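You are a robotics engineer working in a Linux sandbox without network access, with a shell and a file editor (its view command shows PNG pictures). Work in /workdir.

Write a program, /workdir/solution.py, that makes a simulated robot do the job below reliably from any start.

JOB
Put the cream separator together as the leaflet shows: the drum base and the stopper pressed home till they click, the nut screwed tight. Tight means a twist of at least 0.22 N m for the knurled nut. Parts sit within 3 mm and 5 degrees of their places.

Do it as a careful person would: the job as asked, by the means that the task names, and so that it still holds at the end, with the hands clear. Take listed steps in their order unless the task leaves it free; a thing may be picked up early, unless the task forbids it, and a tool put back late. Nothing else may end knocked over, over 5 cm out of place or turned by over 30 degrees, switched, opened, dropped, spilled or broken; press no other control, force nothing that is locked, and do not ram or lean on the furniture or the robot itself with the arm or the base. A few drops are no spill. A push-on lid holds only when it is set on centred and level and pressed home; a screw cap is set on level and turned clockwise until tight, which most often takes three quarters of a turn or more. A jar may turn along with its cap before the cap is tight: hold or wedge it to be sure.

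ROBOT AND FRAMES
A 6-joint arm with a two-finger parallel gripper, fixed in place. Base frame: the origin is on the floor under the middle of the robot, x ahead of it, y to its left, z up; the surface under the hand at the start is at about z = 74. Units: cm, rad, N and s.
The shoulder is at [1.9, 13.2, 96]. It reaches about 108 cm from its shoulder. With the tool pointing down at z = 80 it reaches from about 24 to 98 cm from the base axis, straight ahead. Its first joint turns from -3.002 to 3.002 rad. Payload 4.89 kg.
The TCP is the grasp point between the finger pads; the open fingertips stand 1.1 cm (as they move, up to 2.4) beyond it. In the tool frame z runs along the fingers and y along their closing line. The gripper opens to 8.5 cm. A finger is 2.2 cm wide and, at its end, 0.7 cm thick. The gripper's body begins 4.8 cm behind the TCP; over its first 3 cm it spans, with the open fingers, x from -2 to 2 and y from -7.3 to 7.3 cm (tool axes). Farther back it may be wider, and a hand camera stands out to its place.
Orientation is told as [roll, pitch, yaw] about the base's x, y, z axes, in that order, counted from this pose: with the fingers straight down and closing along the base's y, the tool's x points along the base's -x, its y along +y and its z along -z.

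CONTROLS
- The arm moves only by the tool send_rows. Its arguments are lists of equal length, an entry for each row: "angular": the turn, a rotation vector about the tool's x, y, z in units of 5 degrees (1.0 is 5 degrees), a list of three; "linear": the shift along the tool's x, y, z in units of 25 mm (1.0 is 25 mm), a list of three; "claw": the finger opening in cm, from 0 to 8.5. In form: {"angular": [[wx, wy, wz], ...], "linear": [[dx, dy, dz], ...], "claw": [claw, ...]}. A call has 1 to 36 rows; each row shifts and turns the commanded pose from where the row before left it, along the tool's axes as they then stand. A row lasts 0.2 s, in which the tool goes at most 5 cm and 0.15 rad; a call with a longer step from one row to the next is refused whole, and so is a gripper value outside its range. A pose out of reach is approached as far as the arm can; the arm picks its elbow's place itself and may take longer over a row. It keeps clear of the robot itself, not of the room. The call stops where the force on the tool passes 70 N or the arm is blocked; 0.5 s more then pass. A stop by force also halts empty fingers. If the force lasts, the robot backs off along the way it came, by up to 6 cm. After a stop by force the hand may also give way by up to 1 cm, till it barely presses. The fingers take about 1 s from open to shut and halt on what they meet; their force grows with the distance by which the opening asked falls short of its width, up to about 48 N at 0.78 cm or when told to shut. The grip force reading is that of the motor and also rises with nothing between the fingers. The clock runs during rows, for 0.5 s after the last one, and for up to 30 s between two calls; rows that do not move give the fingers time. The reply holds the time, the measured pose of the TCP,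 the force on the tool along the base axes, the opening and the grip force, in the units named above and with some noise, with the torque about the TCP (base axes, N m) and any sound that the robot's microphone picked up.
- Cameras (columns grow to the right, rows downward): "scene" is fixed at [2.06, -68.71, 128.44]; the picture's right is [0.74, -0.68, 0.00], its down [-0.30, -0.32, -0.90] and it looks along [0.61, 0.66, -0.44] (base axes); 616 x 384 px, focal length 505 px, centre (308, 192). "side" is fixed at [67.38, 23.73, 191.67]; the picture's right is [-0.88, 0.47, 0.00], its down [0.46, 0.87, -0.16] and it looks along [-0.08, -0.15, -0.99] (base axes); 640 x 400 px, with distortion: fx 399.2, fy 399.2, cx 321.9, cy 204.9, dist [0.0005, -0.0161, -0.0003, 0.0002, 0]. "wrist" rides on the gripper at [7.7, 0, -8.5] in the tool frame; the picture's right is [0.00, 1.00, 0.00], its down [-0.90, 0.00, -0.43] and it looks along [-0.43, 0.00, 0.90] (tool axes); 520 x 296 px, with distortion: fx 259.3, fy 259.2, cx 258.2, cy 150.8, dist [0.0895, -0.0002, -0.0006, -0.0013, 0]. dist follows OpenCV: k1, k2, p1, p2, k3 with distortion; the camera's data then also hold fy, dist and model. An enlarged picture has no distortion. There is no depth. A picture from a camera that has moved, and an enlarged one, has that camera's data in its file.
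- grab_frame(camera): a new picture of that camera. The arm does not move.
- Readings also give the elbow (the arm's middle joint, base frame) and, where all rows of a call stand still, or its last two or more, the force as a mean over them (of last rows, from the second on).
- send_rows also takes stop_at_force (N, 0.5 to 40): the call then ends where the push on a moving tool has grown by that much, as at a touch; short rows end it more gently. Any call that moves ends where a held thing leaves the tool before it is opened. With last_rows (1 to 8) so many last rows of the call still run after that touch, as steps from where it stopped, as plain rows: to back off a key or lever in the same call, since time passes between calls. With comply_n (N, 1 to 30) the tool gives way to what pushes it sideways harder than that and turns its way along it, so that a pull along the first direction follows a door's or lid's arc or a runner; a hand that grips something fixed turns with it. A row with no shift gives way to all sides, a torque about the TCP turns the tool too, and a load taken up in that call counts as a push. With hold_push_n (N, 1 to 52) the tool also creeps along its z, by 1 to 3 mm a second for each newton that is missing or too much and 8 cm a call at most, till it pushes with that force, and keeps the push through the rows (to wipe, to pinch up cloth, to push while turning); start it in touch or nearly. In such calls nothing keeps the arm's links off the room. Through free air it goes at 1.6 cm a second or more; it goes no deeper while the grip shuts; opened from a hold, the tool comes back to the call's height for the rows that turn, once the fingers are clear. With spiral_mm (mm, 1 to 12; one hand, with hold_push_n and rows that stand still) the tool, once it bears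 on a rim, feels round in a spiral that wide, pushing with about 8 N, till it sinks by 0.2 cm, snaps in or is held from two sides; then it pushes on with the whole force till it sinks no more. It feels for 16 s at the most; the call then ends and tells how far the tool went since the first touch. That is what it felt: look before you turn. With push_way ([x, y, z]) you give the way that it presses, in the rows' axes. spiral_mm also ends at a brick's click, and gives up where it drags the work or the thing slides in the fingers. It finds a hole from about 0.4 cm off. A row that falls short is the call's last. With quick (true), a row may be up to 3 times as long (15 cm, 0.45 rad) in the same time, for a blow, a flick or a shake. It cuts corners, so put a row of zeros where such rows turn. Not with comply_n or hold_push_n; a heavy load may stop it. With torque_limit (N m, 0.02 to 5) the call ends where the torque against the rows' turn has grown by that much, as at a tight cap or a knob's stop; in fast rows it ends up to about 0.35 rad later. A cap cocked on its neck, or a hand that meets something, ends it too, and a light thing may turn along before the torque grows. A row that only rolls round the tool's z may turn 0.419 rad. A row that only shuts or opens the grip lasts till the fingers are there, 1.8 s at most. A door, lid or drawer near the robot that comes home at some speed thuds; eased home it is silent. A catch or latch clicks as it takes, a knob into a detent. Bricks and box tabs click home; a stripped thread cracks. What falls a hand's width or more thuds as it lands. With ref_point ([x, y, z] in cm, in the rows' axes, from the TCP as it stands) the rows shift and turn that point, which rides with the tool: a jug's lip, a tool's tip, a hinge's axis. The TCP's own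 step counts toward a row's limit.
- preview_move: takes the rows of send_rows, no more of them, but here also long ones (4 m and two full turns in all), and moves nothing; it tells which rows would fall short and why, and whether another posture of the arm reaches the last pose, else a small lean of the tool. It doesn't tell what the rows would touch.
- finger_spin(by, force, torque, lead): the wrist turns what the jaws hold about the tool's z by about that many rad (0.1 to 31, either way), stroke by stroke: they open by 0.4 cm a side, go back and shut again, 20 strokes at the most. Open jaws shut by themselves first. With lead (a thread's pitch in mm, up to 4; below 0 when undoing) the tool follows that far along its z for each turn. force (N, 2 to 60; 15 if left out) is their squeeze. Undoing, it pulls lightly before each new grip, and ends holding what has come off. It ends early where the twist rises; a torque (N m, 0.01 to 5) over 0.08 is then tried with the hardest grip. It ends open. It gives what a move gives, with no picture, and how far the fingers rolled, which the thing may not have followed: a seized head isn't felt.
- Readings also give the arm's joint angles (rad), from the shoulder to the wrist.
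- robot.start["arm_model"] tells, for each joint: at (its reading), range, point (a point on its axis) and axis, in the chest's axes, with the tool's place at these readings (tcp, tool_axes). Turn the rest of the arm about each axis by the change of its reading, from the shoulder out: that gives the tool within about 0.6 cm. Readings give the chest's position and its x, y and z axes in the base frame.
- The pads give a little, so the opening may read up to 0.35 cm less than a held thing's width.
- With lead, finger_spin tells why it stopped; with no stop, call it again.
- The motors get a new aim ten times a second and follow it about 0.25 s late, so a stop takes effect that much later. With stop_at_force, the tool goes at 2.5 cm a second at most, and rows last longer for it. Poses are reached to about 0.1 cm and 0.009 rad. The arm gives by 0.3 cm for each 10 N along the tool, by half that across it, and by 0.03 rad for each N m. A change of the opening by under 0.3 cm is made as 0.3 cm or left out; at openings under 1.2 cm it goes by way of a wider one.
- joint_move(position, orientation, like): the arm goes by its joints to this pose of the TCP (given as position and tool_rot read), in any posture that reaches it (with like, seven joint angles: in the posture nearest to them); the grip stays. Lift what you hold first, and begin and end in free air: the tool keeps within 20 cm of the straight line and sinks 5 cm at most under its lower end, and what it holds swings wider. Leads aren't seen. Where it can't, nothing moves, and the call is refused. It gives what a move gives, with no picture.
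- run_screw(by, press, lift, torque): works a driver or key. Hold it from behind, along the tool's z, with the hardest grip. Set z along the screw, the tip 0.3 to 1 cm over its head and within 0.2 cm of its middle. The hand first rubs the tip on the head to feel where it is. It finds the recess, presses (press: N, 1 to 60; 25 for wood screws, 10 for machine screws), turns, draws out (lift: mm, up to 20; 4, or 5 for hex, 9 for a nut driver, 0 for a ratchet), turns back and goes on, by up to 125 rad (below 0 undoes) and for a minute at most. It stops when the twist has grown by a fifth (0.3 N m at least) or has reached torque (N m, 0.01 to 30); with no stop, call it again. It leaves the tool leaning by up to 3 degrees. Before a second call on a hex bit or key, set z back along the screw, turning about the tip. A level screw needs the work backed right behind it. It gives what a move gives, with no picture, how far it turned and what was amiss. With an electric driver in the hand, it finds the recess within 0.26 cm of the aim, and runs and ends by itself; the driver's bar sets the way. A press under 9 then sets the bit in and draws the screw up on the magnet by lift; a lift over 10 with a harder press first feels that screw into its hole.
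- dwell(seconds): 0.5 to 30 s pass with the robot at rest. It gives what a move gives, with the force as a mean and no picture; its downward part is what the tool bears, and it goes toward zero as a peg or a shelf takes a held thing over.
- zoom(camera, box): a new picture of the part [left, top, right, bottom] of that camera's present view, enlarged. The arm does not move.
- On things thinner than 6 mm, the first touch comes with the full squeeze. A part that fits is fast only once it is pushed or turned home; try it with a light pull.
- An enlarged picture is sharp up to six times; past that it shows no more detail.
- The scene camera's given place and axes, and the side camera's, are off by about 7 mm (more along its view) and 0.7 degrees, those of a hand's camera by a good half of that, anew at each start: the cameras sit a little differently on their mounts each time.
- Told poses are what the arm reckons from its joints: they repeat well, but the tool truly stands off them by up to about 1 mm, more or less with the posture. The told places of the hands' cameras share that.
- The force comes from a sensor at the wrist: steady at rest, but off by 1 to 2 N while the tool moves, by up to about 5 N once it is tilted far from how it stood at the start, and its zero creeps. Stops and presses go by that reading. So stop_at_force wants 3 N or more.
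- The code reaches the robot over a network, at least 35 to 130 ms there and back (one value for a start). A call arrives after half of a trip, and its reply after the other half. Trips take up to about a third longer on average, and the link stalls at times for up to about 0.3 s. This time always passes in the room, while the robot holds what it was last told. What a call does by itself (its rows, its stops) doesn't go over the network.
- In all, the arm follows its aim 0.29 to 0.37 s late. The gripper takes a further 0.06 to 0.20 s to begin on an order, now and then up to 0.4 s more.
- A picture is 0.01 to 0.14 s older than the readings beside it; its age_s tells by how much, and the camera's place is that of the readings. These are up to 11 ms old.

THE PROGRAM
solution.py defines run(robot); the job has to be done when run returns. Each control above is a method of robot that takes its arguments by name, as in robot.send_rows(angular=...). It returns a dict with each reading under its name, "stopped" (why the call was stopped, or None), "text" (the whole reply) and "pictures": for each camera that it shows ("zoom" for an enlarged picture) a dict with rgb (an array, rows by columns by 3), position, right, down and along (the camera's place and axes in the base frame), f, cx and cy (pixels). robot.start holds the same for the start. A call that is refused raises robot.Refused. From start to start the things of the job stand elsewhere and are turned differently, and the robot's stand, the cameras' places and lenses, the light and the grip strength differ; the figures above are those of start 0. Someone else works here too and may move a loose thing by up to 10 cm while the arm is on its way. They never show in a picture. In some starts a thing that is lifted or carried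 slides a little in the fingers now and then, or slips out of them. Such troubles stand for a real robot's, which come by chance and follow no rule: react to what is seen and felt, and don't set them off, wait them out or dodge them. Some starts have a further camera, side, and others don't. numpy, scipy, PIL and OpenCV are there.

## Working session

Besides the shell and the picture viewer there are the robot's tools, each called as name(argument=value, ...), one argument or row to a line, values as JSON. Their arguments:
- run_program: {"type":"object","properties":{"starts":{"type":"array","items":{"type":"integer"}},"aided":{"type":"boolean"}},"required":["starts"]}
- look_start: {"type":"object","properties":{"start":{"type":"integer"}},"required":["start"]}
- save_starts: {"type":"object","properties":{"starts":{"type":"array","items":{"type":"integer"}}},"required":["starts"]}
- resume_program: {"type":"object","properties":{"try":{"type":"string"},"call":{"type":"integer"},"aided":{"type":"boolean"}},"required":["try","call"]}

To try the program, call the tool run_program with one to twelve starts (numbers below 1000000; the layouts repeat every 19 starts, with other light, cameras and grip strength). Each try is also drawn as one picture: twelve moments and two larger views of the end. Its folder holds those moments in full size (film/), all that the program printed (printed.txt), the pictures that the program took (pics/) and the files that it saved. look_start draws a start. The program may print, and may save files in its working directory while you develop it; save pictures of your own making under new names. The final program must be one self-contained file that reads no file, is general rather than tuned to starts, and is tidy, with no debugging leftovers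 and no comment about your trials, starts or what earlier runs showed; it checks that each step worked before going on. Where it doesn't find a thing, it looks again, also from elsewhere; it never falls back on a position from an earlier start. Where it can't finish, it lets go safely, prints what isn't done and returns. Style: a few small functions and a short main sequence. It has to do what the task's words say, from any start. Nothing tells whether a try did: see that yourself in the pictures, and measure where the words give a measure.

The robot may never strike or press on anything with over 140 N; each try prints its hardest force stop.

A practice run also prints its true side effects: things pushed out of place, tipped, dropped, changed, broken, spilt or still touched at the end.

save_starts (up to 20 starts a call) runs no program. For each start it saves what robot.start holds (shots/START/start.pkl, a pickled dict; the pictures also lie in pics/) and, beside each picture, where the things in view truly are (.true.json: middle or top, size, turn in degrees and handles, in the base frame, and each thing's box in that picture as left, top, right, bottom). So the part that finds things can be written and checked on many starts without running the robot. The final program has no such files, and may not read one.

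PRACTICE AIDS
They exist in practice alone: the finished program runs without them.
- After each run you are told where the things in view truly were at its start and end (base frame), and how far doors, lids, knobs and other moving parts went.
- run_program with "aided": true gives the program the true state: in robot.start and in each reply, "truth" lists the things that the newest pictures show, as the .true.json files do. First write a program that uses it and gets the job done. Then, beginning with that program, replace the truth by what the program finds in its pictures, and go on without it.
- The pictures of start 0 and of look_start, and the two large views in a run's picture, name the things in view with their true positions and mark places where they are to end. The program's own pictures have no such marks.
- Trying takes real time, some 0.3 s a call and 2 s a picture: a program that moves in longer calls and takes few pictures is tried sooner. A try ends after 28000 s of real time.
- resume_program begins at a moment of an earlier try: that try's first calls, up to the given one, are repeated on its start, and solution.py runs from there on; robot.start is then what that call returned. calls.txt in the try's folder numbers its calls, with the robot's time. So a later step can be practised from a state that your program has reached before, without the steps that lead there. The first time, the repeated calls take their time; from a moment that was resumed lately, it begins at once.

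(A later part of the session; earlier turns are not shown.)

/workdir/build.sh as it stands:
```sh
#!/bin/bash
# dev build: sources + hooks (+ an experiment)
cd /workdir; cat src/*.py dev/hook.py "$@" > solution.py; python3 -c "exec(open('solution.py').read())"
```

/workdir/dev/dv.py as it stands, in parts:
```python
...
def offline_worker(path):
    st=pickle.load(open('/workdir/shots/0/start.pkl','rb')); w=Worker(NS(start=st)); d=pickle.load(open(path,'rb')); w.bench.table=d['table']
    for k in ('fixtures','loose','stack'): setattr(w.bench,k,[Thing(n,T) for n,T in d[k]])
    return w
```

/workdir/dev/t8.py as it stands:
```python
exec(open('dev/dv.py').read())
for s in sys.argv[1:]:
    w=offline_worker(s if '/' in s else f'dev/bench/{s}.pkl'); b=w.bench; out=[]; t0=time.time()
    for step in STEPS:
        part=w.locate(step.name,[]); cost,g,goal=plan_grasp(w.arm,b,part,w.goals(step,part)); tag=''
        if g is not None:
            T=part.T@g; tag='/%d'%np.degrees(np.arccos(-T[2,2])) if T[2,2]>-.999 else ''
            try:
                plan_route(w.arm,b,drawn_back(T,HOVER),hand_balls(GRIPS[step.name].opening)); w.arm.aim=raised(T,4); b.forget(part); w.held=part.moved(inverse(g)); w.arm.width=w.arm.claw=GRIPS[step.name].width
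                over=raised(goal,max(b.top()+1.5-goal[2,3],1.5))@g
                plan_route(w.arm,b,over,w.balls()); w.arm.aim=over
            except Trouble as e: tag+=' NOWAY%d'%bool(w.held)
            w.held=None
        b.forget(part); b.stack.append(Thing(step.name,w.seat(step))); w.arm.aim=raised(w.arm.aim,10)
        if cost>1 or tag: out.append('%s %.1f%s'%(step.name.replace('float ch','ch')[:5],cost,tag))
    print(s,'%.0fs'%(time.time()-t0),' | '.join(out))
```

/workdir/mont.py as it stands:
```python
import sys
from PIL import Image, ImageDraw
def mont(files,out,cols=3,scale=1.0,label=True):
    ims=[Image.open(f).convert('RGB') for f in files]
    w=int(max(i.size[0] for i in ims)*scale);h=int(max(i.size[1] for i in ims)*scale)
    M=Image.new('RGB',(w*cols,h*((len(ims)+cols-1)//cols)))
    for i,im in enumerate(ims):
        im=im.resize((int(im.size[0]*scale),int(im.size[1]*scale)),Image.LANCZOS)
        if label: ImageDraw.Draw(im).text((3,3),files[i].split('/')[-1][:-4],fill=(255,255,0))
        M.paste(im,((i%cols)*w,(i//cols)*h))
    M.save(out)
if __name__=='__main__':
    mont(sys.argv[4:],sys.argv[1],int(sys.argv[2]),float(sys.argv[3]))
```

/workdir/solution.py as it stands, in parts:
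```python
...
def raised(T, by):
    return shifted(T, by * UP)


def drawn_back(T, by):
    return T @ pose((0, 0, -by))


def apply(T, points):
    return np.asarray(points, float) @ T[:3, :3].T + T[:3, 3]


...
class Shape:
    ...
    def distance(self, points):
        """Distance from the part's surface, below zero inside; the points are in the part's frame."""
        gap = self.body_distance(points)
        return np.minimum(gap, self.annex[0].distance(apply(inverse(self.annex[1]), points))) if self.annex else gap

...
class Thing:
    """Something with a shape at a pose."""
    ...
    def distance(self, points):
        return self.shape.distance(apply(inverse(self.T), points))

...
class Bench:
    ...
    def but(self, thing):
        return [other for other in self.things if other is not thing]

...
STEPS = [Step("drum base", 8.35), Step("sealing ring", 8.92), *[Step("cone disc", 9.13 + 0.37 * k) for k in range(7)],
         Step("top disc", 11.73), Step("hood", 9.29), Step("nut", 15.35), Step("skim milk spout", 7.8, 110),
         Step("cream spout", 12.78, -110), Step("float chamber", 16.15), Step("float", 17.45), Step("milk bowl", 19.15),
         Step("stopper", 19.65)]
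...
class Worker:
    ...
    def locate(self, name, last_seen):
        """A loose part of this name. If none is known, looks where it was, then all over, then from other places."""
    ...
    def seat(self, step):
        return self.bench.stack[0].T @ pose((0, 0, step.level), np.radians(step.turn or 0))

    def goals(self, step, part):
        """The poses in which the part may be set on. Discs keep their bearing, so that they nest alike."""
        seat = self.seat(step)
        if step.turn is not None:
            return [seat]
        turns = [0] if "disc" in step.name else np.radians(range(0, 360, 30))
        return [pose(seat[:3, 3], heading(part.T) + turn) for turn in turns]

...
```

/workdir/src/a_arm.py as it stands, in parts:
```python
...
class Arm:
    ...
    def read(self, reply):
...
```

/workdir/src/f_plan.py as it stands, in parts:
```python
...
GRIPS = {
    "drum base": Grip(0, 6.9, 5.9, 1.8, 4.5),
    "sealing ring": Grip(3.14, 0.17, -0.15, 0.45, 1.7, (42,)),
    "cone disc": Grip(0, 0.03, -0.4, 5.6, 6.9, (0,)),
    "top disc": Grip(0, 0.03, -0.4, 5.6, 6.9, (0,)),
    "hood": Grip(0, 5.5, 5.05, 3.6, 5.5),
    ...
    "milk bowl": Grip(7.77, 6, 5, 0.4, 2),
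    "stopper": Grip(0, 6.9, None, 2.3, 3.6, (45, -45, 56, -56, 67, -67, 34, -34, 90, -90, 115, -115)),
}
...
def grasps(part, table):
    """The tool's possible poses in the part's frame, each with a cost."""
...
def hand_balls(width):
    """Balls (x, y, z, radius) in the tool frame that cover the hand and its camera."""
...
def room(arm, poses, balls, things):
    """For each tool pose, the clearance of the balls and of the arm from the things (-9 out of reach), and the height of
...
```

```bash
cd /workdir && cat src/g_job.py; cat dev/hook.py
```

```text
# ---------------------------------------------------------------- the leaflet's steps

Step = namedtuple("Step", "name level drop turn", defaults=[0, None])
Step.__doc__ = """A part, the height of its foot over the housing's, the height over its seat at which it is let go and, for a spout,
its bearing from the cord in degrees."""
STEPS = [Step("drum base", 8.35), Step("sealing ring", 8.92, 1.33),
         *[Step("cone disc", 9.13 + 0.375 * k, max(1.4 - 0.375 * k, 0.1)) for k in range(7)], Step("top disc", 11.73, 0.1),
         Step("hood", 9.29), Step("nut", 15.35), Step("skim milk spout", 7.8, turn=110), Step("cream spout", 12.78, turn=-110),
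         Step("float chamber", 16.15), Step("float", 17.45), Step("milk bowl", 19.15), Step("stopper", 19.65)]
SURVEY = [(x, y) for row, x in enumerate((45, 68, 90)) for y in (48, 16, -16, -48)[::(-1) ** row]]
SECOND_SURVEY = [(x, y) for row, x in enumerate((38, 58, 78, 98)) for y in (-56, -28, 0, 28, 56)[::(-1) ** row]]
CLICKING, TIGHT, ATTEMPTS = ("drum base", "stopper"), 0.33, 5


class Worker:
    """Looks, reaches and handles; `held` is the part in the hand, in the tool frame."""

    def __init__(self, robot):
        self.arm = Arm(robot)
        self.eye, self.bench = Eye(self.arm), Bench(74.0)
        self.held, self.shunned, self.todo = None, [], list(STEPS)

    # -- moving

    def balls(self):
        balls = hand_balls(max(self.arm.width, self.arm.claw))
        if self.held:
            balls = np.r_[balls, np.insert(apply(self.held.T, self.held.shape.hull()), 3, 0.3, axis=1)]
        return balls

    def travel(self, goal):
        self.arm.move(*plan_route(self.arm, self.bench, goal, self.balls()), goal, step=2.5 if self.held else 4.0)

    def go_to_see(self, target, distance, yaw, slants):
        """Takes the camera to the first free place from which it sees the target; tells whether there was one."""
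        poses = [self.eye.aimed(target, distance, yaw + turn, np.radians(slant)) for turn in (0, 0.8, -0.8, 1.6, -1.6) for slant in slants]
        free = np.flatnonzero(room(self.arm, poses, self.balls(), self.bench.things)[0] > 2.5)
        if len(free):
            self.travel(poses[free[0]])
        return len(free) > 0

    # -- looking

    def survey(self, spots, slant=0):
        slants = slant + np.array([0, 8, -8, 16, -16, 24, 32, 40])
        return [self.eye.wide() for x, y in spots
                if self.go_to_see(np.array([x, y, self.bench.table]), 56, 0.7 * np.arctan2(y, x - self.arm.shoulder[0]), slants)]

    def close_up(self, thing, margin=0.8):
        return self.eye.close_up(apply(thing.T, thing.shape.hull(margin)))

    def get_bearings(self):
        """Finds the housing, sets the camera right on it and takes stock of the table."""
        bench, views = self.bench, []
        self.arm.move(raised(self.arm.aim, max(bench.table + 38 - self.arm.aim[2, 3], 0)))
        for spots, slant in ((SURVEY, 0), (SECOND_SURVEY, 15)):
            views += self.survey(spots, slant)
            bench.fixtures = find_leaflet(views, bench.table)
            bench.stack = find(views, "housing", 1, bench.table, bench.fixtures)
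            if bench.stack:
                break
        else:
            raise Trouble("the housing is not to be seen")
        bench.stack = [self.measure_housing(bench.stack[0])]
        bench.table = bench.stack[0].T[2, 3]
        bench.take_stock(views, [step.name for step in self.todo])

    def measure_housing(self, housing):
        views, top = [], apply(housing.T, (0, 0, housing.shape.height))
        stands = [(15, 40, 0, 0), (16, 12, -4, 0), (18, -18, 0, 0), (38, -15, 0, 12), (38, 12, -10, 0), (38, 35, 0, -12)]
        for k, yaw in enumerate((-1.8, -0.6, 0.6, 1.8)):
            for distance, slant, *aside in stands[k % 2::2][::(-1) ** k]:
                if self.go_to_see(top + apply(pose(yaw=yaw), (*aside, 0)), distance, yaw, [slant]):
                    views.append(self.close_up(housing, 1.5))
        housing = calibrate(self.eye, views, housing)
        lugs = search(views, Thing("lugs", housing.T), (0, 0, 0, 0, 0, np.pi / 2), 0.1, [housing])[0]
        lugs = fit(views, lugs, (0, 0, 0, 0, 0, 0.02), [housing])[0]
        label = ring(6.35, 4, 60)[0][26:35]
        return max((housing.moved(lugs.T @ pose(yaw=yaw)) for yaw in (0, np.pi)), key=lambda guess: sum(
            view.share_of("blue", apply(guess.T, label)[showing(view, apply(guess.T, label), [guess])]) for view in views))

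    def locate(self, name, last_seen):
        """A loose part of this name. If none is known, looks where it was, then all over, then from other places."""
        for spots, slant in (([], 0), (last_seen, 0), (SURVEY, 0), (SECOND_SURVEY, 15)):
            if spots:
                self.bench.take_stock(self.survey(spots, slant), [step.name for step in self.todo])
            parts = [part for part in self.bench.loose if part.name == name]
            if parts:
                return min(parts, key=lambda part: apart(part.T, self.bench.stack[0].T))
        raise Trouble(f"the {name} is not to be seen")

    def sight(self, part):
        """Sets a loose part's pose right from close by."""
        view, cover = self.close_up(part, 1.5), self.bench.but(part)
        turn = 0.1 * (lean(part.T) > 1 or bool(part.shape.annex))
        seen = search([view], part, (1.2, 1.2, 0, 0, 0, turn), 0.15, cover)[0]
        if part.shape.annex:
            seen = aim_pipe([view], seen, cover)
        seen, share = fit([view], seen, (0.3, 0.3, 0.05, 0, 0, turn), cover)
        note("sight", [view], seen, share, cover, part)
        if share < 0.45:
            self.bench.forget(part)
            raise Trouble(f"the {part.name} is not where it was")
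        part.T = seen.T

    def check_hold(self):
        """Sees how the held part sits in the fingers."""
        part, cover = self.held.moved(self.arm.T @ self.held.T), self.bench.things
        view, turn = self.close_up(part, 1.2), 0.1 * bool(part.shape.annex)
        for spans, step in (((0.24, 0.24, 0.24, 0, 0, 0), 0.12), ((0.6, 0.6, 0.9, 0.2, 0.2, 0), 0.2)):
            seen = search([view], part, spans, step, cover)[0]
            seen, share = fit([view], seen, (0.3, 0.3, 0.3, 0.1, 0.1, turn), cover)
            note("hold", [view], seen, share, cover, part)
            if share > 0.55:
                self.held = seen.moved(inverse(self.arm.T) @ seen.T)
                return
        raise Trouble(f"the {part.name} doesn't sit right in the fingers")

    def inspect(self, step):
        """Looks at the separator from two sides. Returns the step's part as it is seen there, or None."""
        stack, part = self.bench.stack, Thing(step.name, self.seat(step))
        yaw, views = self.arm.angles(self.arm.aim)[0], []
        target = np.r_[part.middle[:2], part.middle[2] + 0.3 * part.shape.height]
        distance = 10 + 2.4 * part.shape.radius + max(self.bench.top() - target[2], 0)
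        for slant in (28, -5):
            if self.go_to_see(target, distance, yaw, (slant, 12)):
                views.append(self.close_up(part, 1.5))
        turn, above = 0.1 * (step.turn is not None), max(self.bench.top() - part.T[2, 3], 1) / 2
        tries = [(part, (0, 0, 0, 0, 0, turn)), (part.moved(raised(part.T, above)), (0.4, 0.4, above, 0.3, 0.3, 0))]
        for guess, spans in tries:
            seen = search(views, guess, spans, 0.15, stack)[0]
            seen, share = fit(views, seen, (0.3, 0.3, 0.3, 0.1, 0.1, turn), stack)
            note("inspect", views, seen, share, stack, part)
            if share > 0.55:
                return seen
        return None

    # -- handling

    def seat(self, step):
        return self.bench.stack[0].T @ pose((0, 0, step.level), np.radians(step.turn or 0))

    def goals(self, step, part):
        """The poses in which the part may be set on. Discs keep their bearing, so that they nest alike."""
        seat = raised(self.seat(step), step.drop)
        if step.turn is not None:
            return [seat]
        turns = [0] if "disc" in step.name else np.radians(range(0, 360, 30))
        return [pose(seat[:3, 3], heading(part.T) + turn) for turn in turns]

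    def pick(self, part, goals):
        """Takes the part up; returns the goal that suits the grasp."""
        arm, grip = self.arm, GRIPS[part.name]
        for _ in range(3):
            planned_for = part.T
            cost, grasp, goal = plan_grasp(arm, self.bench, part, goals, self.shunned)
            if grasp is None:
                raise Trouble(f"there is no room to take the {part.name}")
            arm.claw = grip.opening
            self.travel(drawn_back(part.T @ grasp, HOVER))
            self.sight(part)
            if apart(part.T, planned_for) < 0.6:
                break
        T = part.T @ grasp
        self.shunned.append(T)
        self.bench.forget(part)
        arm.settle(drawn_back(T, 3.5))
        if arm.feel(T, 6):
            if np.linalg.norm(arm.T[:3, 3] - T[:3, 3]) > 0.3:
                raise Trouble(f"something is in the way at the {part.name}")
            arm.move(raised(arm.aim, 0.08))
        if not 0.3 * grip.width < arm.grip(0) < grip.width + 0.5:
            raise Trouble(f"the fingers missed the {part.name}")
        self.held = part.moved(inverse(arm.T) @ part.T)
        arm.move(raised(arm.aim, 4), step=1)
        self.check_hold()
        return goal

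    def carry_over(self, goal):
        """Brings the held part right over its goal, just clear of the separator."""
        over = raised(goal, max(self.bench.top() + 1.5 - goal[2, 3], 1.5))
        self.travel(over @ inverse(self.held.T))
        self.check_hold()
        self.arm.settle(over @ inverse(self.held.T))

    def height_over(self, goal):
        return (self.arm.T @ self.held.T)[2, 3] - goal[2, 3]

    def lower(self, goal, force=6):
        return self.arm.feel(goal @ inverse(self.held.T), force)

    def slide_on(self, goal, slack, force=12):
        """Lowers the held part to within `slack` of the goal, giving way sideways and feeling round if it bears on a rim."""
        arm = self.arm
        self.lower(goal)
        note("lowered", self.height_over(goal), arm)
        for options in ({"comply_n": 2}, {"spiral_mm": 3}):
            if self.height_over(goal) > slack:
                arm.press(force, 6, **options)
                note("pressed", self.height_over(goal), arm)
            if self.height_over(goal) > slack:
                arm.feel(raised(arm.aim, -self.height_over(goal)), 6)
                note("on", self.height_over(goal), arm)
        if self.height_over(goal) > slack + 0.3:
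            raise Trouble(f"the {self.held.name} doesn't go onto its seat")

    def let_go(self, opening=None):
        arm = self.arm
        arm.grip(opening or arm.width + 1.1)
        self.held = None
        arm.move(drawn_back(arm.aim, HOVER), step=1.5)

    def click_home(self, step):
        """Presses on the part's top with shut fingers, harder and harder, until it clicks."""
        arm, top = self.arm, apply(self.seat(step), (0, 0, SHAPES[step.name].height))
        T = drawn_back(tool_pose(top, arm.angles(arm.aim)[0]), tip_reach(0))
        arm.claw = 0.0
        arm.move(raised(arm.aim, 2), raised(T, 6))
        arm.settle(raised(T, 2))
        arm.feel(raised(T, -0.3))
        for force in (15, 25, 35, 45, 52):
            if "snap" not in arm.heard:
                arm.press(force)
                note("click", force, arm.T[2, 3] - T[2, 3], arm)
        arm.move(raised(T, 4), step=1.5)
        if "snap" not in arm.heard:
            raise Trouble(f"the {step.name} didn't click")

    def screw_tight(self, goal):
        arm = self.arm
        self.lower(raised(goal, 0.4), 4)
        note("nut on", self.height_over(goal), arm)
        for _ in range(4):
            reply = arm.read(arm.robot.finger_spin(by=25, force=20, torque=TIGHT, lead=1.5))
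            arm.aim, arm.claw = arm.T, arm.width
            note("spun", self.height_over(goal), arm)
            if "torque asked" in (reply["stopped"] or ""):
                return self.let_go(GRIPS["nut"].opening)
        self.let_go(GRIPS["nut"].opening)
        raise Trouble("the nut doesn't get tight")

    def lay_ring(self, level):
        """Lowers the ring with its far side dipped into the groove first, as the fingers don't fit in there."""
        pinch = apply(level @ inverse(self.held.T), (0, 0, tip_reach(0.5) - 0.5))
        across = unit((level[:3, 3] - pinch) * [1, 1, 0])
        dipped = nudge(np.r_[pinch + 0.08 * across, np.radians(7) * np.cross(UP, across)]) @ shifted(level, -pinch)
        self.lower(raised(level, 2.5))
        self.arm.settle(raised(dipped, 1.8) @ inverse(self.held.T), step=1)
        if self.lower(raised(dipped, -0.3), 3):
            self.arm.move(raised(self.arm.aim, 0.15))
        note("ring", self.height_over(dipped), self.arm)
        self.let_go(1.2)

    def tamp_ring(self, seat, seen):
        """Presses the high side of a cocked ring into the groove with the corner of one finger."""
        arm, high = self.arm, np.arctan2(-seen.T[1, 2], -seen.T[0, 2])
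        poses = [pose(seat[:3, 3], high - side * np.pi / 2) @ tool_pose((0, side * 4.3, 0.45), 0, np.radians(42)) @ pose((1.1, 0, -tip_reach(1.8)))
                 for side in (-1, 1)]
        T = max(poses, key=lambda T: room(arm, [raised(T, 3), drawn_back(T, HOVER)], hand_balls(1.8), self.bench.things)[0].min())
        arm.claw = 1.8
        self.travel(raised(T, 9))
        arm.settle(raised(T, 2.5))
        arm.feel(T, 4)
        note("tamp", arm.T[2, 3] - T[2, 3], arm)
        arm.move(raised(T, 9))

    def set_on(self, step, goal):
        if goal is None:
            raise Trouble(f"the {step.name} can only be set on from a better place")
        self.carry_over(goal)
        self.arm.heard = ""
        if step.name == "sealing ring":
            self.lay_ring(goal)
        elif step.name == "nut":
            self.screw_tight(goal)
        elif "disc" in step.name:
            self.slide_on(goal, 0.5, force=6)
            self.let_go(6.6)
        elif step.name in CLICKING:
            self.slide_on(raised(goal, -0.2), 0.6)
            self.let_go()
        else:
            self.slide_on(raised(goal, -0.2), 0.35)
            self.let_go()

    def seated(self, step, part):
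        error = twist(inverse(self.seat(step)) @ part.T)
        return (np.abs(error[:3]).max() < 0.22 and lean(part.T) < np.radians(4)
                and (step.turn is None or abs(error[5]) < np.radians(3.5)))

    def put_down(self):
        """Sets the held part down on a free spot of the table."""
        arm, bench, held = self.arm, self.bench, self.held
        arm.move(raised(arm.aim, max(bench.top() + 1.5 - (arm.T @ held.T)[2, 3], 0) * (apart(arm.T @ held.T, bench.stack[0].T) < 3)), step=1)
        spots = np.array([(x, y, bench.table) for x in range(50, 80, 3) for y in range(-40, 41, 3)])
        free = gaps(spots[:, None] + UP, 0, bench.things) - 0.05 * np.linalg.norm(spots - arm.T[:3, 3], axis=1)
        rest = RESTS.get(held.name, [pose()])[-1]
        poses = [pose(spot, yaw) @ rest @ inverse(held.T) for spot in spots[np.argsort(-free)[:12]] for yaw in np.radians(range(0, 360, 45))]
        T = poses[np.argmax(room(arm, poses, self.balls(), bench.things)[0].clip(None, 4) - [0.3 * abs(arm.posture(T).spin) for T in poses])]
        self.travel(raised(T, 4))
        arm.feel(raised(T, -1), 4)
        self.let_go()

    def recover(self):
        """Frees the hand after something went wrong. Returns where the part should be looked for."""
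        arm = self.arm
        arm.rest()
        if self.held and arm.width > 0.3 * GRIPS[self.held.name].width:
            self.put_down()
        else:
            self.held, arm.claw = None, max(arm.claw, arm.width + 1.5 * (arm.claw == 0))
            arm.move(drawn_back(arm.aim, 3), step=1.5)
        return [arm.T[:2, 3]]

    def install(self, step):
        """Puts the step's part in its place and sees that it sits there, with some more attempts if it doesn't."""
        self.shunned, last_seen, on_top = [], [], None
        for _ in range(ATTEMPTS):
            try:
                if on_top and step.name == "sealing ring" and on_top.T[2, 3] < self.seat(step)[2, 3] + 1.5:
                    self.tamp_ring(self.seat(step), on_top)
                else:
                    part = on_top or self.locate(step.name, last_seen)
                    self.set_on(step, self.pick(part, self.goals(step, part)))
                    if step.name in CLICKING:
                        self.click_home(step)
                last_seen = [self.seat(step)[:2, 3]]
                on_top = self.inspect(step)
                if on_top and self.seated(step, on_top):
                    return self.bench.stack.append(on_top)
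                print(f"The {step.name} is not in its place yet.")
            except Trouble as trouble:
                print(f"Going over it again, as {trouble}.")
                note("trouble", self.arm)
                last_seen, on_top = self.recover(), None
        raise Trouble(f"the {step.name} could not be put in place")


def run(robot):
    worker = Worker(robot)
    try:
        worker.get_bearings()
        note("bench", worker)
        while worker.todo:
            worker.install(worker.todo[0])
            worker.todo.pop(0)
        print("The separator is put together.")
    except (Trouble, robot.Refused) as trouble:
        print(f"Stopped: {trouble}. Not done: " + ", ".join(step.name for step in worker.todo))


# ---- dev hooks
import pickle, time
from PIL import Image
_N = [0]
_KNOWN = ('t','position','tool_rot','force','wrist_torque','width','grip_force','joint angles','elbow','chest position','chest axes','mean force')
def ps(T): return np.r_[T[:3,3], np.degrees(T[:2,2]), np.degrees(heading(T))].round(2).tolist()
def snap(tag, view, things=(), cover=()):
    im = (255*(view.rgb/255.)**0.8).astype('uint8')
    for th in things:
        p, t = visible_edges(view, th, cover)
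        if not len(p): continue
        uv, n = view.trace(p, t); off = view.edge_offsets(uv, n, 3); tol=max(.7,.02*view.pixels_per_cm(th.middle))
        for q, o in zip(uv, off): cv2.circle(im, tuple(np.round(q).astype(int).tolist()), 1, (0,255,0) if abs(o) < tol else (255,0,255), -1)
    _N[0] += 1
    cv2.putText(im, '%d %s' % (_N[0], tag), (4, 16), 0, 0.5, (255, 255, 0), 1)
    Image.fromarray(im).save('d%03d.jpg' % _N[0], quality=88)
def dump(v): return dict(rgb=v.rgb, f=v.f, centre=v.centre, told=v.told, tool=v.tool, width=v.width)
def _fmt(a):
    if isinstance(a, Arm):
        r = a.reply
        return '[t%.0f F%s w%.2f %s %s]' % (r['t'], r['force'], r['width'], (r['stopped'] or '')[:70], [l[:110] for l in r['text'].split('\n') if l.split(':')[0] not in _KNOWN and not l.startswith(('joints allow', 'stopped'))] or '')
    if isinstance(a, (float, np.floating)): return '%.2f' % a
    if isinstance(a, np.ndarray): return str(a.round(4).tolist())
    return str(a)
def note(tag, *a):
    if a and isinstance(a[0], list) and len(a) == 5:
        views, seen, share, cover, was = a
        _LOG.append((tag, seen.name, seen.T, [(v.number, v.tool, v.width) for v in views], [(c.name, c.T) for c in cover], share, views[0].eye.correction if views else None)); pickle.dump(_LOG, open('fits.pkl', 'wb'))
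        for v in views: snap(tag + ' ' + seen.name + ' %.2f' % share, v, [seen], cover)
        print('#%d' % _N[0], tag, seen.name, '%.2f' % share, 'd', (seen.T[:3,3]-was.T[:3,3]).round(2).tolist(), 'rot', np.degrees(twist(seen.T @ inverse(was.T))[3:]).round(1).tolist())
    elif tag == 'bench':
        w = a[0]
        print('corr', twist(w.eye.correction).round(4).tolist(), 'housing', ps(w.bench.stack[0].T), 'loose', len(w.bench.loose), 't', w.arm.reply['t'])
        pickle.dump(dict(corr=w.eye.correction, table=w.bench.table, shoulder=w.arm.shoulder, aim=w.arm.aim, **{k: [(t.name, t.T) for t in getattr(w.bench, k)] for k in ('fixtures', 'loose', 'stack')}), open('bench.pkl', 'wb'))
    else:
        print('  ', tag, *map(_fmt, a))
_LOG, _Z, _zoom = [], [0], Eye.zoom
def _counted(self, box):
    v = _zoom(self, box); v.number = _Z[0]; _Z[0] += 1
    return v
Eye.zoom = _counted
```

```bash
cd /workdir && cat dev/dv.py dev/last.sh; grep -n "def resumed" -A25 dev/e8.py
```

```text
"""offline helpers"""
import pickle, sys, glob, time
from types import SimpleNamespace as NS
from PIL import Image
for f in sorted(glob.glob('/workdir/src/[a-y]_*.py')): exec(compile(open(f).read(), f, 'exec'))
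def note(*a): pass
def mkview(pic, T, width, corr=None):
    eye = NS(arm=NS(T=T, width=width), correction=np.eye(4) if corr is None else corr)
    return View(pic, eye)
def draw(view, things, scale=2, gamma=0.8, cover=()):
    im = cv2.resize((255*(view.rgb/255.)**gamma).astype('uint8'), None, fx=scale, fy=scale, interpolation=cv2.INTER_CUBIC)
    for th in things:
        p, t = visible_edges(view, th, cover)
        if not len(p): continue
        uv, n = view.trace(p, t); off = view.edge_offsets(uv, n, 3); tol=max(.7,.02*view.pixels_per_cm(th.middle))
        for q, o in zip(uv, off): cv2.circle(im, tuple(np.round((q+.5)*scale-.5).astype(int).tolist()), 1, (0,255,0) if abs(o) < tol else (255,0,255), -1)
    return im
def sheet(ims, out='/workdir/pics/a.png', cols=3):
    h=max(i.shape[0] for i in ims); w=max(i.shape[1] for i in ims); M=np.zeros((h*((len(ims)+cols-1)//cols), w*cols, 3),'uint8')
    for k,i in enumerate(ims): M[k//cols*h:k//cols*h+i.shape[0], k%cols*w:k%cols*w+i.shape[1]]=i
    Image.fromarray(M).save(out)
def ps(T): return np.r_[T[:3,3], np.degrees(T[:2,2]), np.degrees(heading(T))].round(2).tolist()
import json
TN={'drum hood':'hood','yellow float':'float'}
def true_pose(t):
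    n=TN.get(t['name'],t['name']); yaw=np.radians(t['yaw']); c=np.array(t['centre'],float); c[2]=t['foot_top_z'][0]
    off={'skim milk spout':3.0,'cream spout':2.25}.get(n,0); c[:2]-=off*np.array([np.cos(yaw),np.sin(yaw)])
    return n,pose(c,yaw)
def start_view(s):
    d=pickle.load(open(f'/workdir/shots/{s}/start.pkl','rb')); p=dict(d['pictures']['wrist'])
    K=np.array([[p['f'],0,p['cx']],[0,p['fy'],p['cy']],[0,0,1]]); p['rgb']=cv2.undistort(p['rgb'],K,p['dist'])
    return mkview(p,tool_pose(d['position'],*d['tool_rot'][::-1]),8.5),[true_pose(t) for t in json.load(open(f'/workdir/shots/{s}/pics/000_wrist.true.json'))['things']]
def load_survey(s, run='019'):
    d=pickle.load(open(f'/workdir/runs/{run}_start{s}/log.pkl','rb')); eye=NS(arm=NS(T=None,width=8.5),correction=np.eye(4)); views=[]
    for v in d['views']:
        eye.arm.T=v['tool']; t=v['told']
        views.append(View(dict(rgb=v['rgb'],f=v['f'],cx=v['centre'][0]+.5,cy=v['centre'][1]+.5,position=t[:3,3],right=t[:3,0],down=t[:3,1],along=t[:3,2]),eye))
    return views, eye
def truth(s):
    out=[]
    for cam in ('side','scene','wrist'):
        try: ts=json.load(open(f'/workdir/shots/{s}/pics/000_{cam}.true.json'))['things']
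        except Exception: continue
        for t in ts:
            n,T=true_pose(t)
            if not any(n==m and apart(T,U)<1 for m,U in out): out.append((n,T))
    return out
def load_pics(run, corr=None):
    """the zoom pictures of a run, with the tool pose from the nominal mount"""
    eye=NS(arm=NS(T=None,width=8.5),correction=np.eye(4) if corr is None else corr); out=[]
    st=pickle.load(open('/workdir/shots/0/start.pkl','rb')); mount=inverse(tool_pose(st['position'],*st['tool_rot'][::-1]))@camera_pose(st['pictures']['wrist'])
    for f in sorted(glob.glob(f'/workdir/runs/{run}/pics/*_zoom.json')):
        p=json.load(open(f)); p['rgb']=np.array(Image.open(f[:-4]+'png').convert('RGB')); eye.arm.T=camera_pose(p)@inverse(mount); out.append(View(p,eye))
    return out,eye
def undump(v, eye):
    eye.arm.T=v['tool']; eye.arm.width=v['width']; t=v['told']
    return View(dict(rgb=v['rgb'],f=v['f'],cx=v['centre'][0]+.5,cy=v['centre'][1]+.5,position=t[:3,3],right=t[:3,0],down=t[:3,1],along=t[:3,2]),eye)
def new_eye(corr=None): return NS(arm=NS(T=None,width=8.5),correction=np.eye(4) if corr is None else corr)
def offline_worker(path):
    st=pickle.load(open('/workdir/shots/0/start.pkl','rb')); w=Worker(NS(start=st)); d=pickle.load(open(path,'rb')); w.bench.table=d['table']
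    for k in ('fixtures','loose','stack'): setattr(w.bench,k,[Thing(n,T) for n,T in d[k]])
    return w
#!/bin/bash
# montage of last run's debug pictures: last.sh cols scale [first last]
d=$(ls -d /workdir/runs/*/ | tail -1); f=$(ls $d/d*.jpg | sed -n "${3:-1},${4:-99}p"); python3 /workdir/mont.py /workdir/pics/a.png ${1:-3} ${2:-1} $f; echo $d
49:def resumed(robot):
50-    st = pickle.load(open('/workdir/shots/0/start.pkl','rb')); now = robot.start
51-    robot.start = st; arm = Arm(robot); eye = Eye(arm); eye.correction = CORR
52-    arm.read(robot.dwell(seconds=0.5)); arm.aim = arm.T; arm.claw = min(arm.width, 8.5)
53-    return arm, eye
```

View /workdir/start0/pics/000_scene.png

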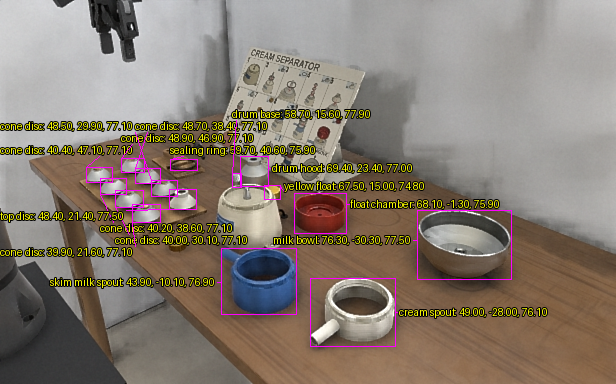

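```bash
cd /workdir && python3 - <<'E'
s=open('dev/t8.py').read()
s=s.replace("        if g is not None:\n","        if g is not None and goal is None: tag='/MOVE'\n        elif g is not None:\n")
open('dev/t8.py','w').write(s)
E
(python3 dev/t8.py 0 1 2 3 4 & python3 dev/t8.py 5 6 8 12 17; wait)
```

```text
0 9s seali inf/MOVE | cone  1.3 | cone  1.4 | cone  1.3 | cone  1.3 | skim  3.1/12 | float 1.1 | stopp 1.8/17
1 8s seali inf/MOVE | cone  1.3 | cone  1.4 | cone  1.3 | cone  1.3 | skim  3.3/11 | stopp 5.0/22
2 8s seali inf/MOVE | cone  1.3 | cone  1.3 | cone  1.3 | cone  1.3 | skim  3.2/11 | stopp 0.7/39
3 8s seali inf/MOVE | cone  1.3 | cone  1.4 | cone  1.3 | cone  1.3 | skim  3.1/11 | stopp 0.7/39
4 10s seali inf/MOVE | cone  1.3 | cone  1.4 | cone  1.3 | cone  1.3 | skim  3.2/11 | stopp 0.5/39
5 9s seali inf/MOVE | cone  1.3 | cone  1.3 | cone  1.3 | cone  1.3 | skim  3.5/12 | stopp 1.0/39
6 8s seali inf/MOVE | cone  1.3 | cone  1.3 | cone  1.3 | cone  1.3 | skim  3.4/12 | stopp 1.0/28
8 8s seali inf/MOVE | cone  1.3 | cone  1.4 | cone  1.3 | cone  1.3 | skim  3.3/11 | stopp 1.2/28
12 8s seali inf/MOVE | cone  1.3 | cone  1.3 | cone  1.3 | cone  1.3 | hood 0.6/12 | skim  3.7/12 | stopp 4.0/22
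17 8s seali inf/MOVE | cone  1.3 | cone  1.3 | cone  1.3 | cone  1.3 | skim  3.5/11 | milk  1.8/36 | stopp 0.7/39/workdir/dev/t8.py:5: UserWarning: Gimbal lock detected. Setting third angle to zero since it is not possible to uniquely determine all angles.
  part=w.locate(step.name,[]); cost,g,goal=plan_grasp(w.arm,b,part,w.goals(step,part)); tag=''
```

```bash
cd /workdir && cat > dev/x1.py <<'E'
exec(open('dev/dv.py').read())
w=offline_worker('dev/bench/0.pkl'); b=w.bench
b.stack.append(Thing('drum base',w.seat(STEPS[0])))
step=STEPS[1]; part=w.locate(step.name,[]); goals=w.goals(step,part)
balls=hand_balls(GRIPS[part.name].opening)
for g,c in list(grasps(part,b.table))[:4]:
    for goal in goals[:12:3]:
        T=goal@g
        print(room(w.arm,[T,raised(T,5),drawn_back(T,6)],balls,b.but(part))[0].round(2))
T=goals[0]@g
for th in b.stack:
    d=th.distance(apply(T,balls[:,:3]))-balls[:,3]; k=d.argsort()[:3]; print(th.name,d[k],balls[k])
E
python3 dev/x1.py; diff <(sed -n '/^def plan_grasp/,/^def plan_route/p' solution.py) <(sed -n '/^def plan_grasp/,/^def plan_route/p' src/f_plan.py); grep -n '"sealing ring"' solution.py
```

```text
[-0.15  0.2   2.21]
[-0.15  0.2   2.21]
[-0.15  0.2  -9.  ]
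[-0.15  0.2   2.21]
[-0.15  0.2   2.21]
[-0.15  0.2   2.21]
[-0.15  0.2   2.21]
[-0.15  0.2   2.21]
[-0.15  0.2   2.21]
[-0.15  0.2   2.21]
[-0.15  0.2   2.21]
[-0.15  0.2   2.21]
[-0.15  0.2   2.21]
[-0.15  0.2   2.21]
[-0.15  0.2   2.21]
[-0.15  0.2   2.21]
housing [1.17000089 1.20829465 1.52868214] [[-0.5        -1.55        1.13461538  0.65      ]
 [-0.8        -1.2         2.08461538  0.35      ]
 [ 0.         -1.2         2.08461538  0.35      ]]
drum base [-0.15000002  0.03499996  0.07500002] [[ 0.7        -2.45       -2.4         1.3       ]
 [-0.8        -1.2         2.08461538  0.35      ]
 [ 0.5        -1.55        1.13461538  0.65      ]]
2c2,3
<     """The cheapest grasp that has room both where the part lies and at one of its goals: (cost, grasp, goal)."""
---
>     """The cheapest grasp that has room both where the part lies and at one of its goals, as (cost, grasp, goal).
>     The goal is None if the part can only be taken up, and the grasp too if not even that."""
12,13c13,15
<     best = (np.inf, None, None)
<     for cost, grasp in sorted(picks, key=lambda pick: pick[0]):
---
>     picks.sort(key=lambda pick: pick[0])
>     best = (np.inf, picks[0][1] if picks and picks[0][0] < np.inf else None, None)
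>     for cost, grasp in picks:
16,18c18,19
<             clear = max(bench.top() + 2 - goal[2, 3], HOVER)
<             gap = room(arm, [T, raised(T, clear), drawn_back(T, HOVER)], balls, [o for o in others if o not in bench.stack[1:]])[0]
<             total = cost + crowding(gap.min(), 0.05, 2) + 0.15 * abs(arm.angles(T)[0] - arm.angles(part.T @ grasp)[0])
---
>             gap = room(arm, [T, raised(T, max(bench.top() + 2 - goal[2, 3], 2)), drawn_back(T, HOVER)], balls, others)[0]
>             total = cost + crowding(gap.min(), -0.15, 1) + 0.15 * abs(arm.angles(T)[0] - arm.angles(part.T @ grasp)[0])
466:    "sealing ring": Shape("dark", [(2.94, 0, 1), (3.39, 0, 1), (3.39, 0.35, 1), (2.94, 0.35, 1)]),
602:RESTS = {"cone disc": [ON_PEG, pose()], "top disc": [ON_PEG, pose()], "sealing ring": [ON_RAILS, pose()], "stopper": [LYING]}
679:                     "top disc", "cone disc", "sealing ring", "stopper"]
722:            if part.name == "sealing ring":
733:    "sealing ring": Grip(3.14, 0.17, -0.15, 0.45, 1.7, (42,)),
848:STEPS = [Step("drum base", 8.35), Step("sealing ring", 8.92), *[Step("cone disc", 9.13 + 0.37 * k) for k in range(7)],
1113:        if step.name == "sealing ring":
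1161:                if on_top and step.name == "sealing ring" and on_top.T[2, 3] < self.seat(step)[2, 3] + 1.5:
```

```bash
cd /workdir && sed -i 's/crowding(gap.min(), -0.15, 1)/crowding(gap.min(), -0.3, 1)/; s/34, -34, 90, -90, 115, -115/34, -34, 88, -88, 115, -115/' src/f_plan.py && python3 dev/t8.py 0 && ./build.sh
```

```text
0 8s seali 5.2/41 | cone  1.4 | cone  1.3 | cone  1.3 | cone  1.3 | skim  3.1/12 | float 1.1 | stopp 1.9/17
```

run_program(
  starts=[0],
)

```text
start 0: the program ran to its end; ended at 1502 s after 635 calls; force stops 0; side effects: none; picture: runs/024_start0/film.png
truly, at the start (base frame, cm): sealing ring middle [59.7, 40.6, 75.9], turned -94.0 degrees; cone disc middle [40.4, 47.1, 77.1], turned -91.0 degrees; cone disc middle [40.2, 38.6, 77.1], turned -91.0 degrees; cone disc middle [40.0, 30.1, 77.1], turned -91.0 degrees; cone disc middle [39.9, 21.6, 77.1], turned -91.0 degrees; cone disc middle [48.9, 46.9, 77.1], turned -91.0 degrees; cone disc middle [48.7, 38.4, 77.1], turned -91.0 degrees; cone disc middle [48.5, 29.9, 77.1], turned -91.0 degrees; top disc middle [48.4, 21.4, 77.5], turned -91.0 degrees; drum hood middle [69.4, 23.4, 77.0], turned -169.0 degrees; skim milk spout middle [43.9, -10.1, 76.9], turned 91.0 degrees; cream spout middle [49.0, -28.0, 76.1], turned 180.0 degrees; float chamber middle [68.1, -1.3, 75.9], turned -83.0 degrees; yellow float middle [67.5, 15.0, 74.8], turned 91.0 degrees; milk bowl middle [76.3, -30.3, 77.5], turned -106.0 degrees; drum base middle [58.7, 15.6, 77.9], turned 100.0 degrees
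truly, at the end (base frame, cm): sealing ring middle [54.1, 5.0, 83.1], turned -100.0 degrees; cone disc middle [54.0, 5.0, 86.3], turned -86.0 degrees; cone disc middle [54.0, 5.0, 85.6], turned -86.0 degrees; cone disc middle [54.1, 5.0, 84.9], turned -87.0 degrees; cone disc middle [54.0, 5.0, 84.1], turned -89.0 degrees; cone disc middle [54.0, 5.0, 86.0], turned -86.0 degrees; cone disc middle [54.0, 5.0, 85.2], turned -86.0 degrees; cone disc middle [54.1, 5.0, 84.5], turned -88.0 degrees; top disc middle [54.0, 5.0, 87.1], turned -86.0 degrees; drum hood middle [54.0, 5.0, 86.3], turned -162.0 degrees; skim milk spout middle [57.0, 5.1, 84.7], turned -1.0 degrees; cream spout middle [53.0, 3.2, 88.9], turned -115.0 degrees; float chamber middle [54.0, 5.3, 92.1], turned -85.0 degrees; yellow float middle [54.0, 5.4, 92.3], turned 89.0 degrees; milk bowl middle [41.3, -7.4, 77.5], turned -164.0 degrees; drum base middle [54.0, 5.0, 86.3], turned 100.0 degrees
03, -0.04, -0.11] rot [0.0, -0.1, 0.0]
#80 hold float chamber 0.86 d [0.02, -0.02, -0.0] rot [0.1, -0.0, 0.0]
   lowered 0.30 [t848 F[-0.3, 0.2, 0.5] w0.36 stopped in row 8: the force on the tool changed by as much as was aske ]
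#82 inspect float chamber 0.90 d [0.03, 0.02, 0.14] rot [0.1, -0.2, -0.0]
#83 sight float 0.66 d [-0.05, -0.05, 0.05] rot [0.0, -0.0, 0.0]
#84 hold float 0.87 d [-0.04, 0.01, 0.06] rot [0.1, -0.3, 0.0]
#85 hold float 0.83 d [0.01, 0.05, 0.01] rot [0.1, -0.1, 0.0]
   lowered 0.33 [t880 F[-0.7, -0.2, 1.2] w4.72 stopped in row 11: the force on the tool changed by as much as was ask ]
#87 inspect float 0.87 d [0.06, -0.01, 0.15] rot [0.0, -0.5, 0.0]
#88 sight milk bowl 0.94 d [0.03, -0.01, -0.06] rot [-0.0, 0.0, -0.0]
#89 hold milk bowl 0.99 d [-0.24, -0.14, -0.04] rot [-0.3, -0.0, -0.0]
#90 hold milk bowl 0.94 d [0.05, -0.0, -0.03] rot [-0.0, 0.0, 0.0]
   lowered 0.33 [t912 F[0.0, 0.4, 0.6] w0.40 stopped in row 8: the force on the tool changed by as much as was aske ]
#92 inspect milk bowl 0.95 d [-0.05, 0.08, 0.14] rot [0.1, -0.2, 0.0]
#93 sight stopper 0.71 d [-0.05, -0.16, 0.0] rot [0.0, -0.0, 0.0]
#94 hold stopper 0.76 d [0.0, -0.03, 0.25] rot [-1.0, -0.9, -0.0]
#95 hold stopper 0.75 d [0.03, 0.0, 0.01] rot [0.4, 0.3, -0.0]
   lowered 1.08 [t949 F[-0.1, -0.2, 0.9] w2.33 stopped in row 17: the force on the tool changed by as much as was ask ]
   pressed 1.06 [t951 F[0.5, -0.5, 11.3] w2.33  ]
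   on 0.97 [t952 F[0.3, -1.1, 4.1] w2.33 stopped in row 3: the force on the tool changed by as much as was aske ['heard: snap']]
   pressed 0.91 [t970 F[-1.9, 0.2, 9.9] w2.33  ['the tool went since the first touch: [-0.06, 0.31, -0.06]']]
   on 0.91 [t970 F[0.2, -0.6, 0.5] w2.33 stopped in row 1: the force on the tool changed by as much as was aske ]
Going over it again, as the stopper doesn't go onto its seat.
   trouble [t970 F[0.2, -0.6, 0.5] w2.33 stopped in row 1: the force on the tool changed by as much as was aske ]
Going over it again, as the stopper is not to be seen.
   trouble [t1118 F[0.4, 0.0, 0.3] w3.52  ]
Going over it again, as the stopper is not to be seen.
   trouble [t1264 F[0.0, 0.5, 0.3] w3.52  ]
#96 sight stopper 0.19 d [-0.46, 0.9, 0.0] rot [0.0, 0.0, 1.8]
Going over it again, as the stopper is not where it was.
   trouble [t1350 F[-1.2, -0.9, -0.2] w3.52  ]
Going over it again, as the stopper is not to be seen.
   trouble [t1486 F[0.4, 0.0, -0.3] w3.52  ]
Stopped: the stopper could not be put in place. Not done: stopper
```

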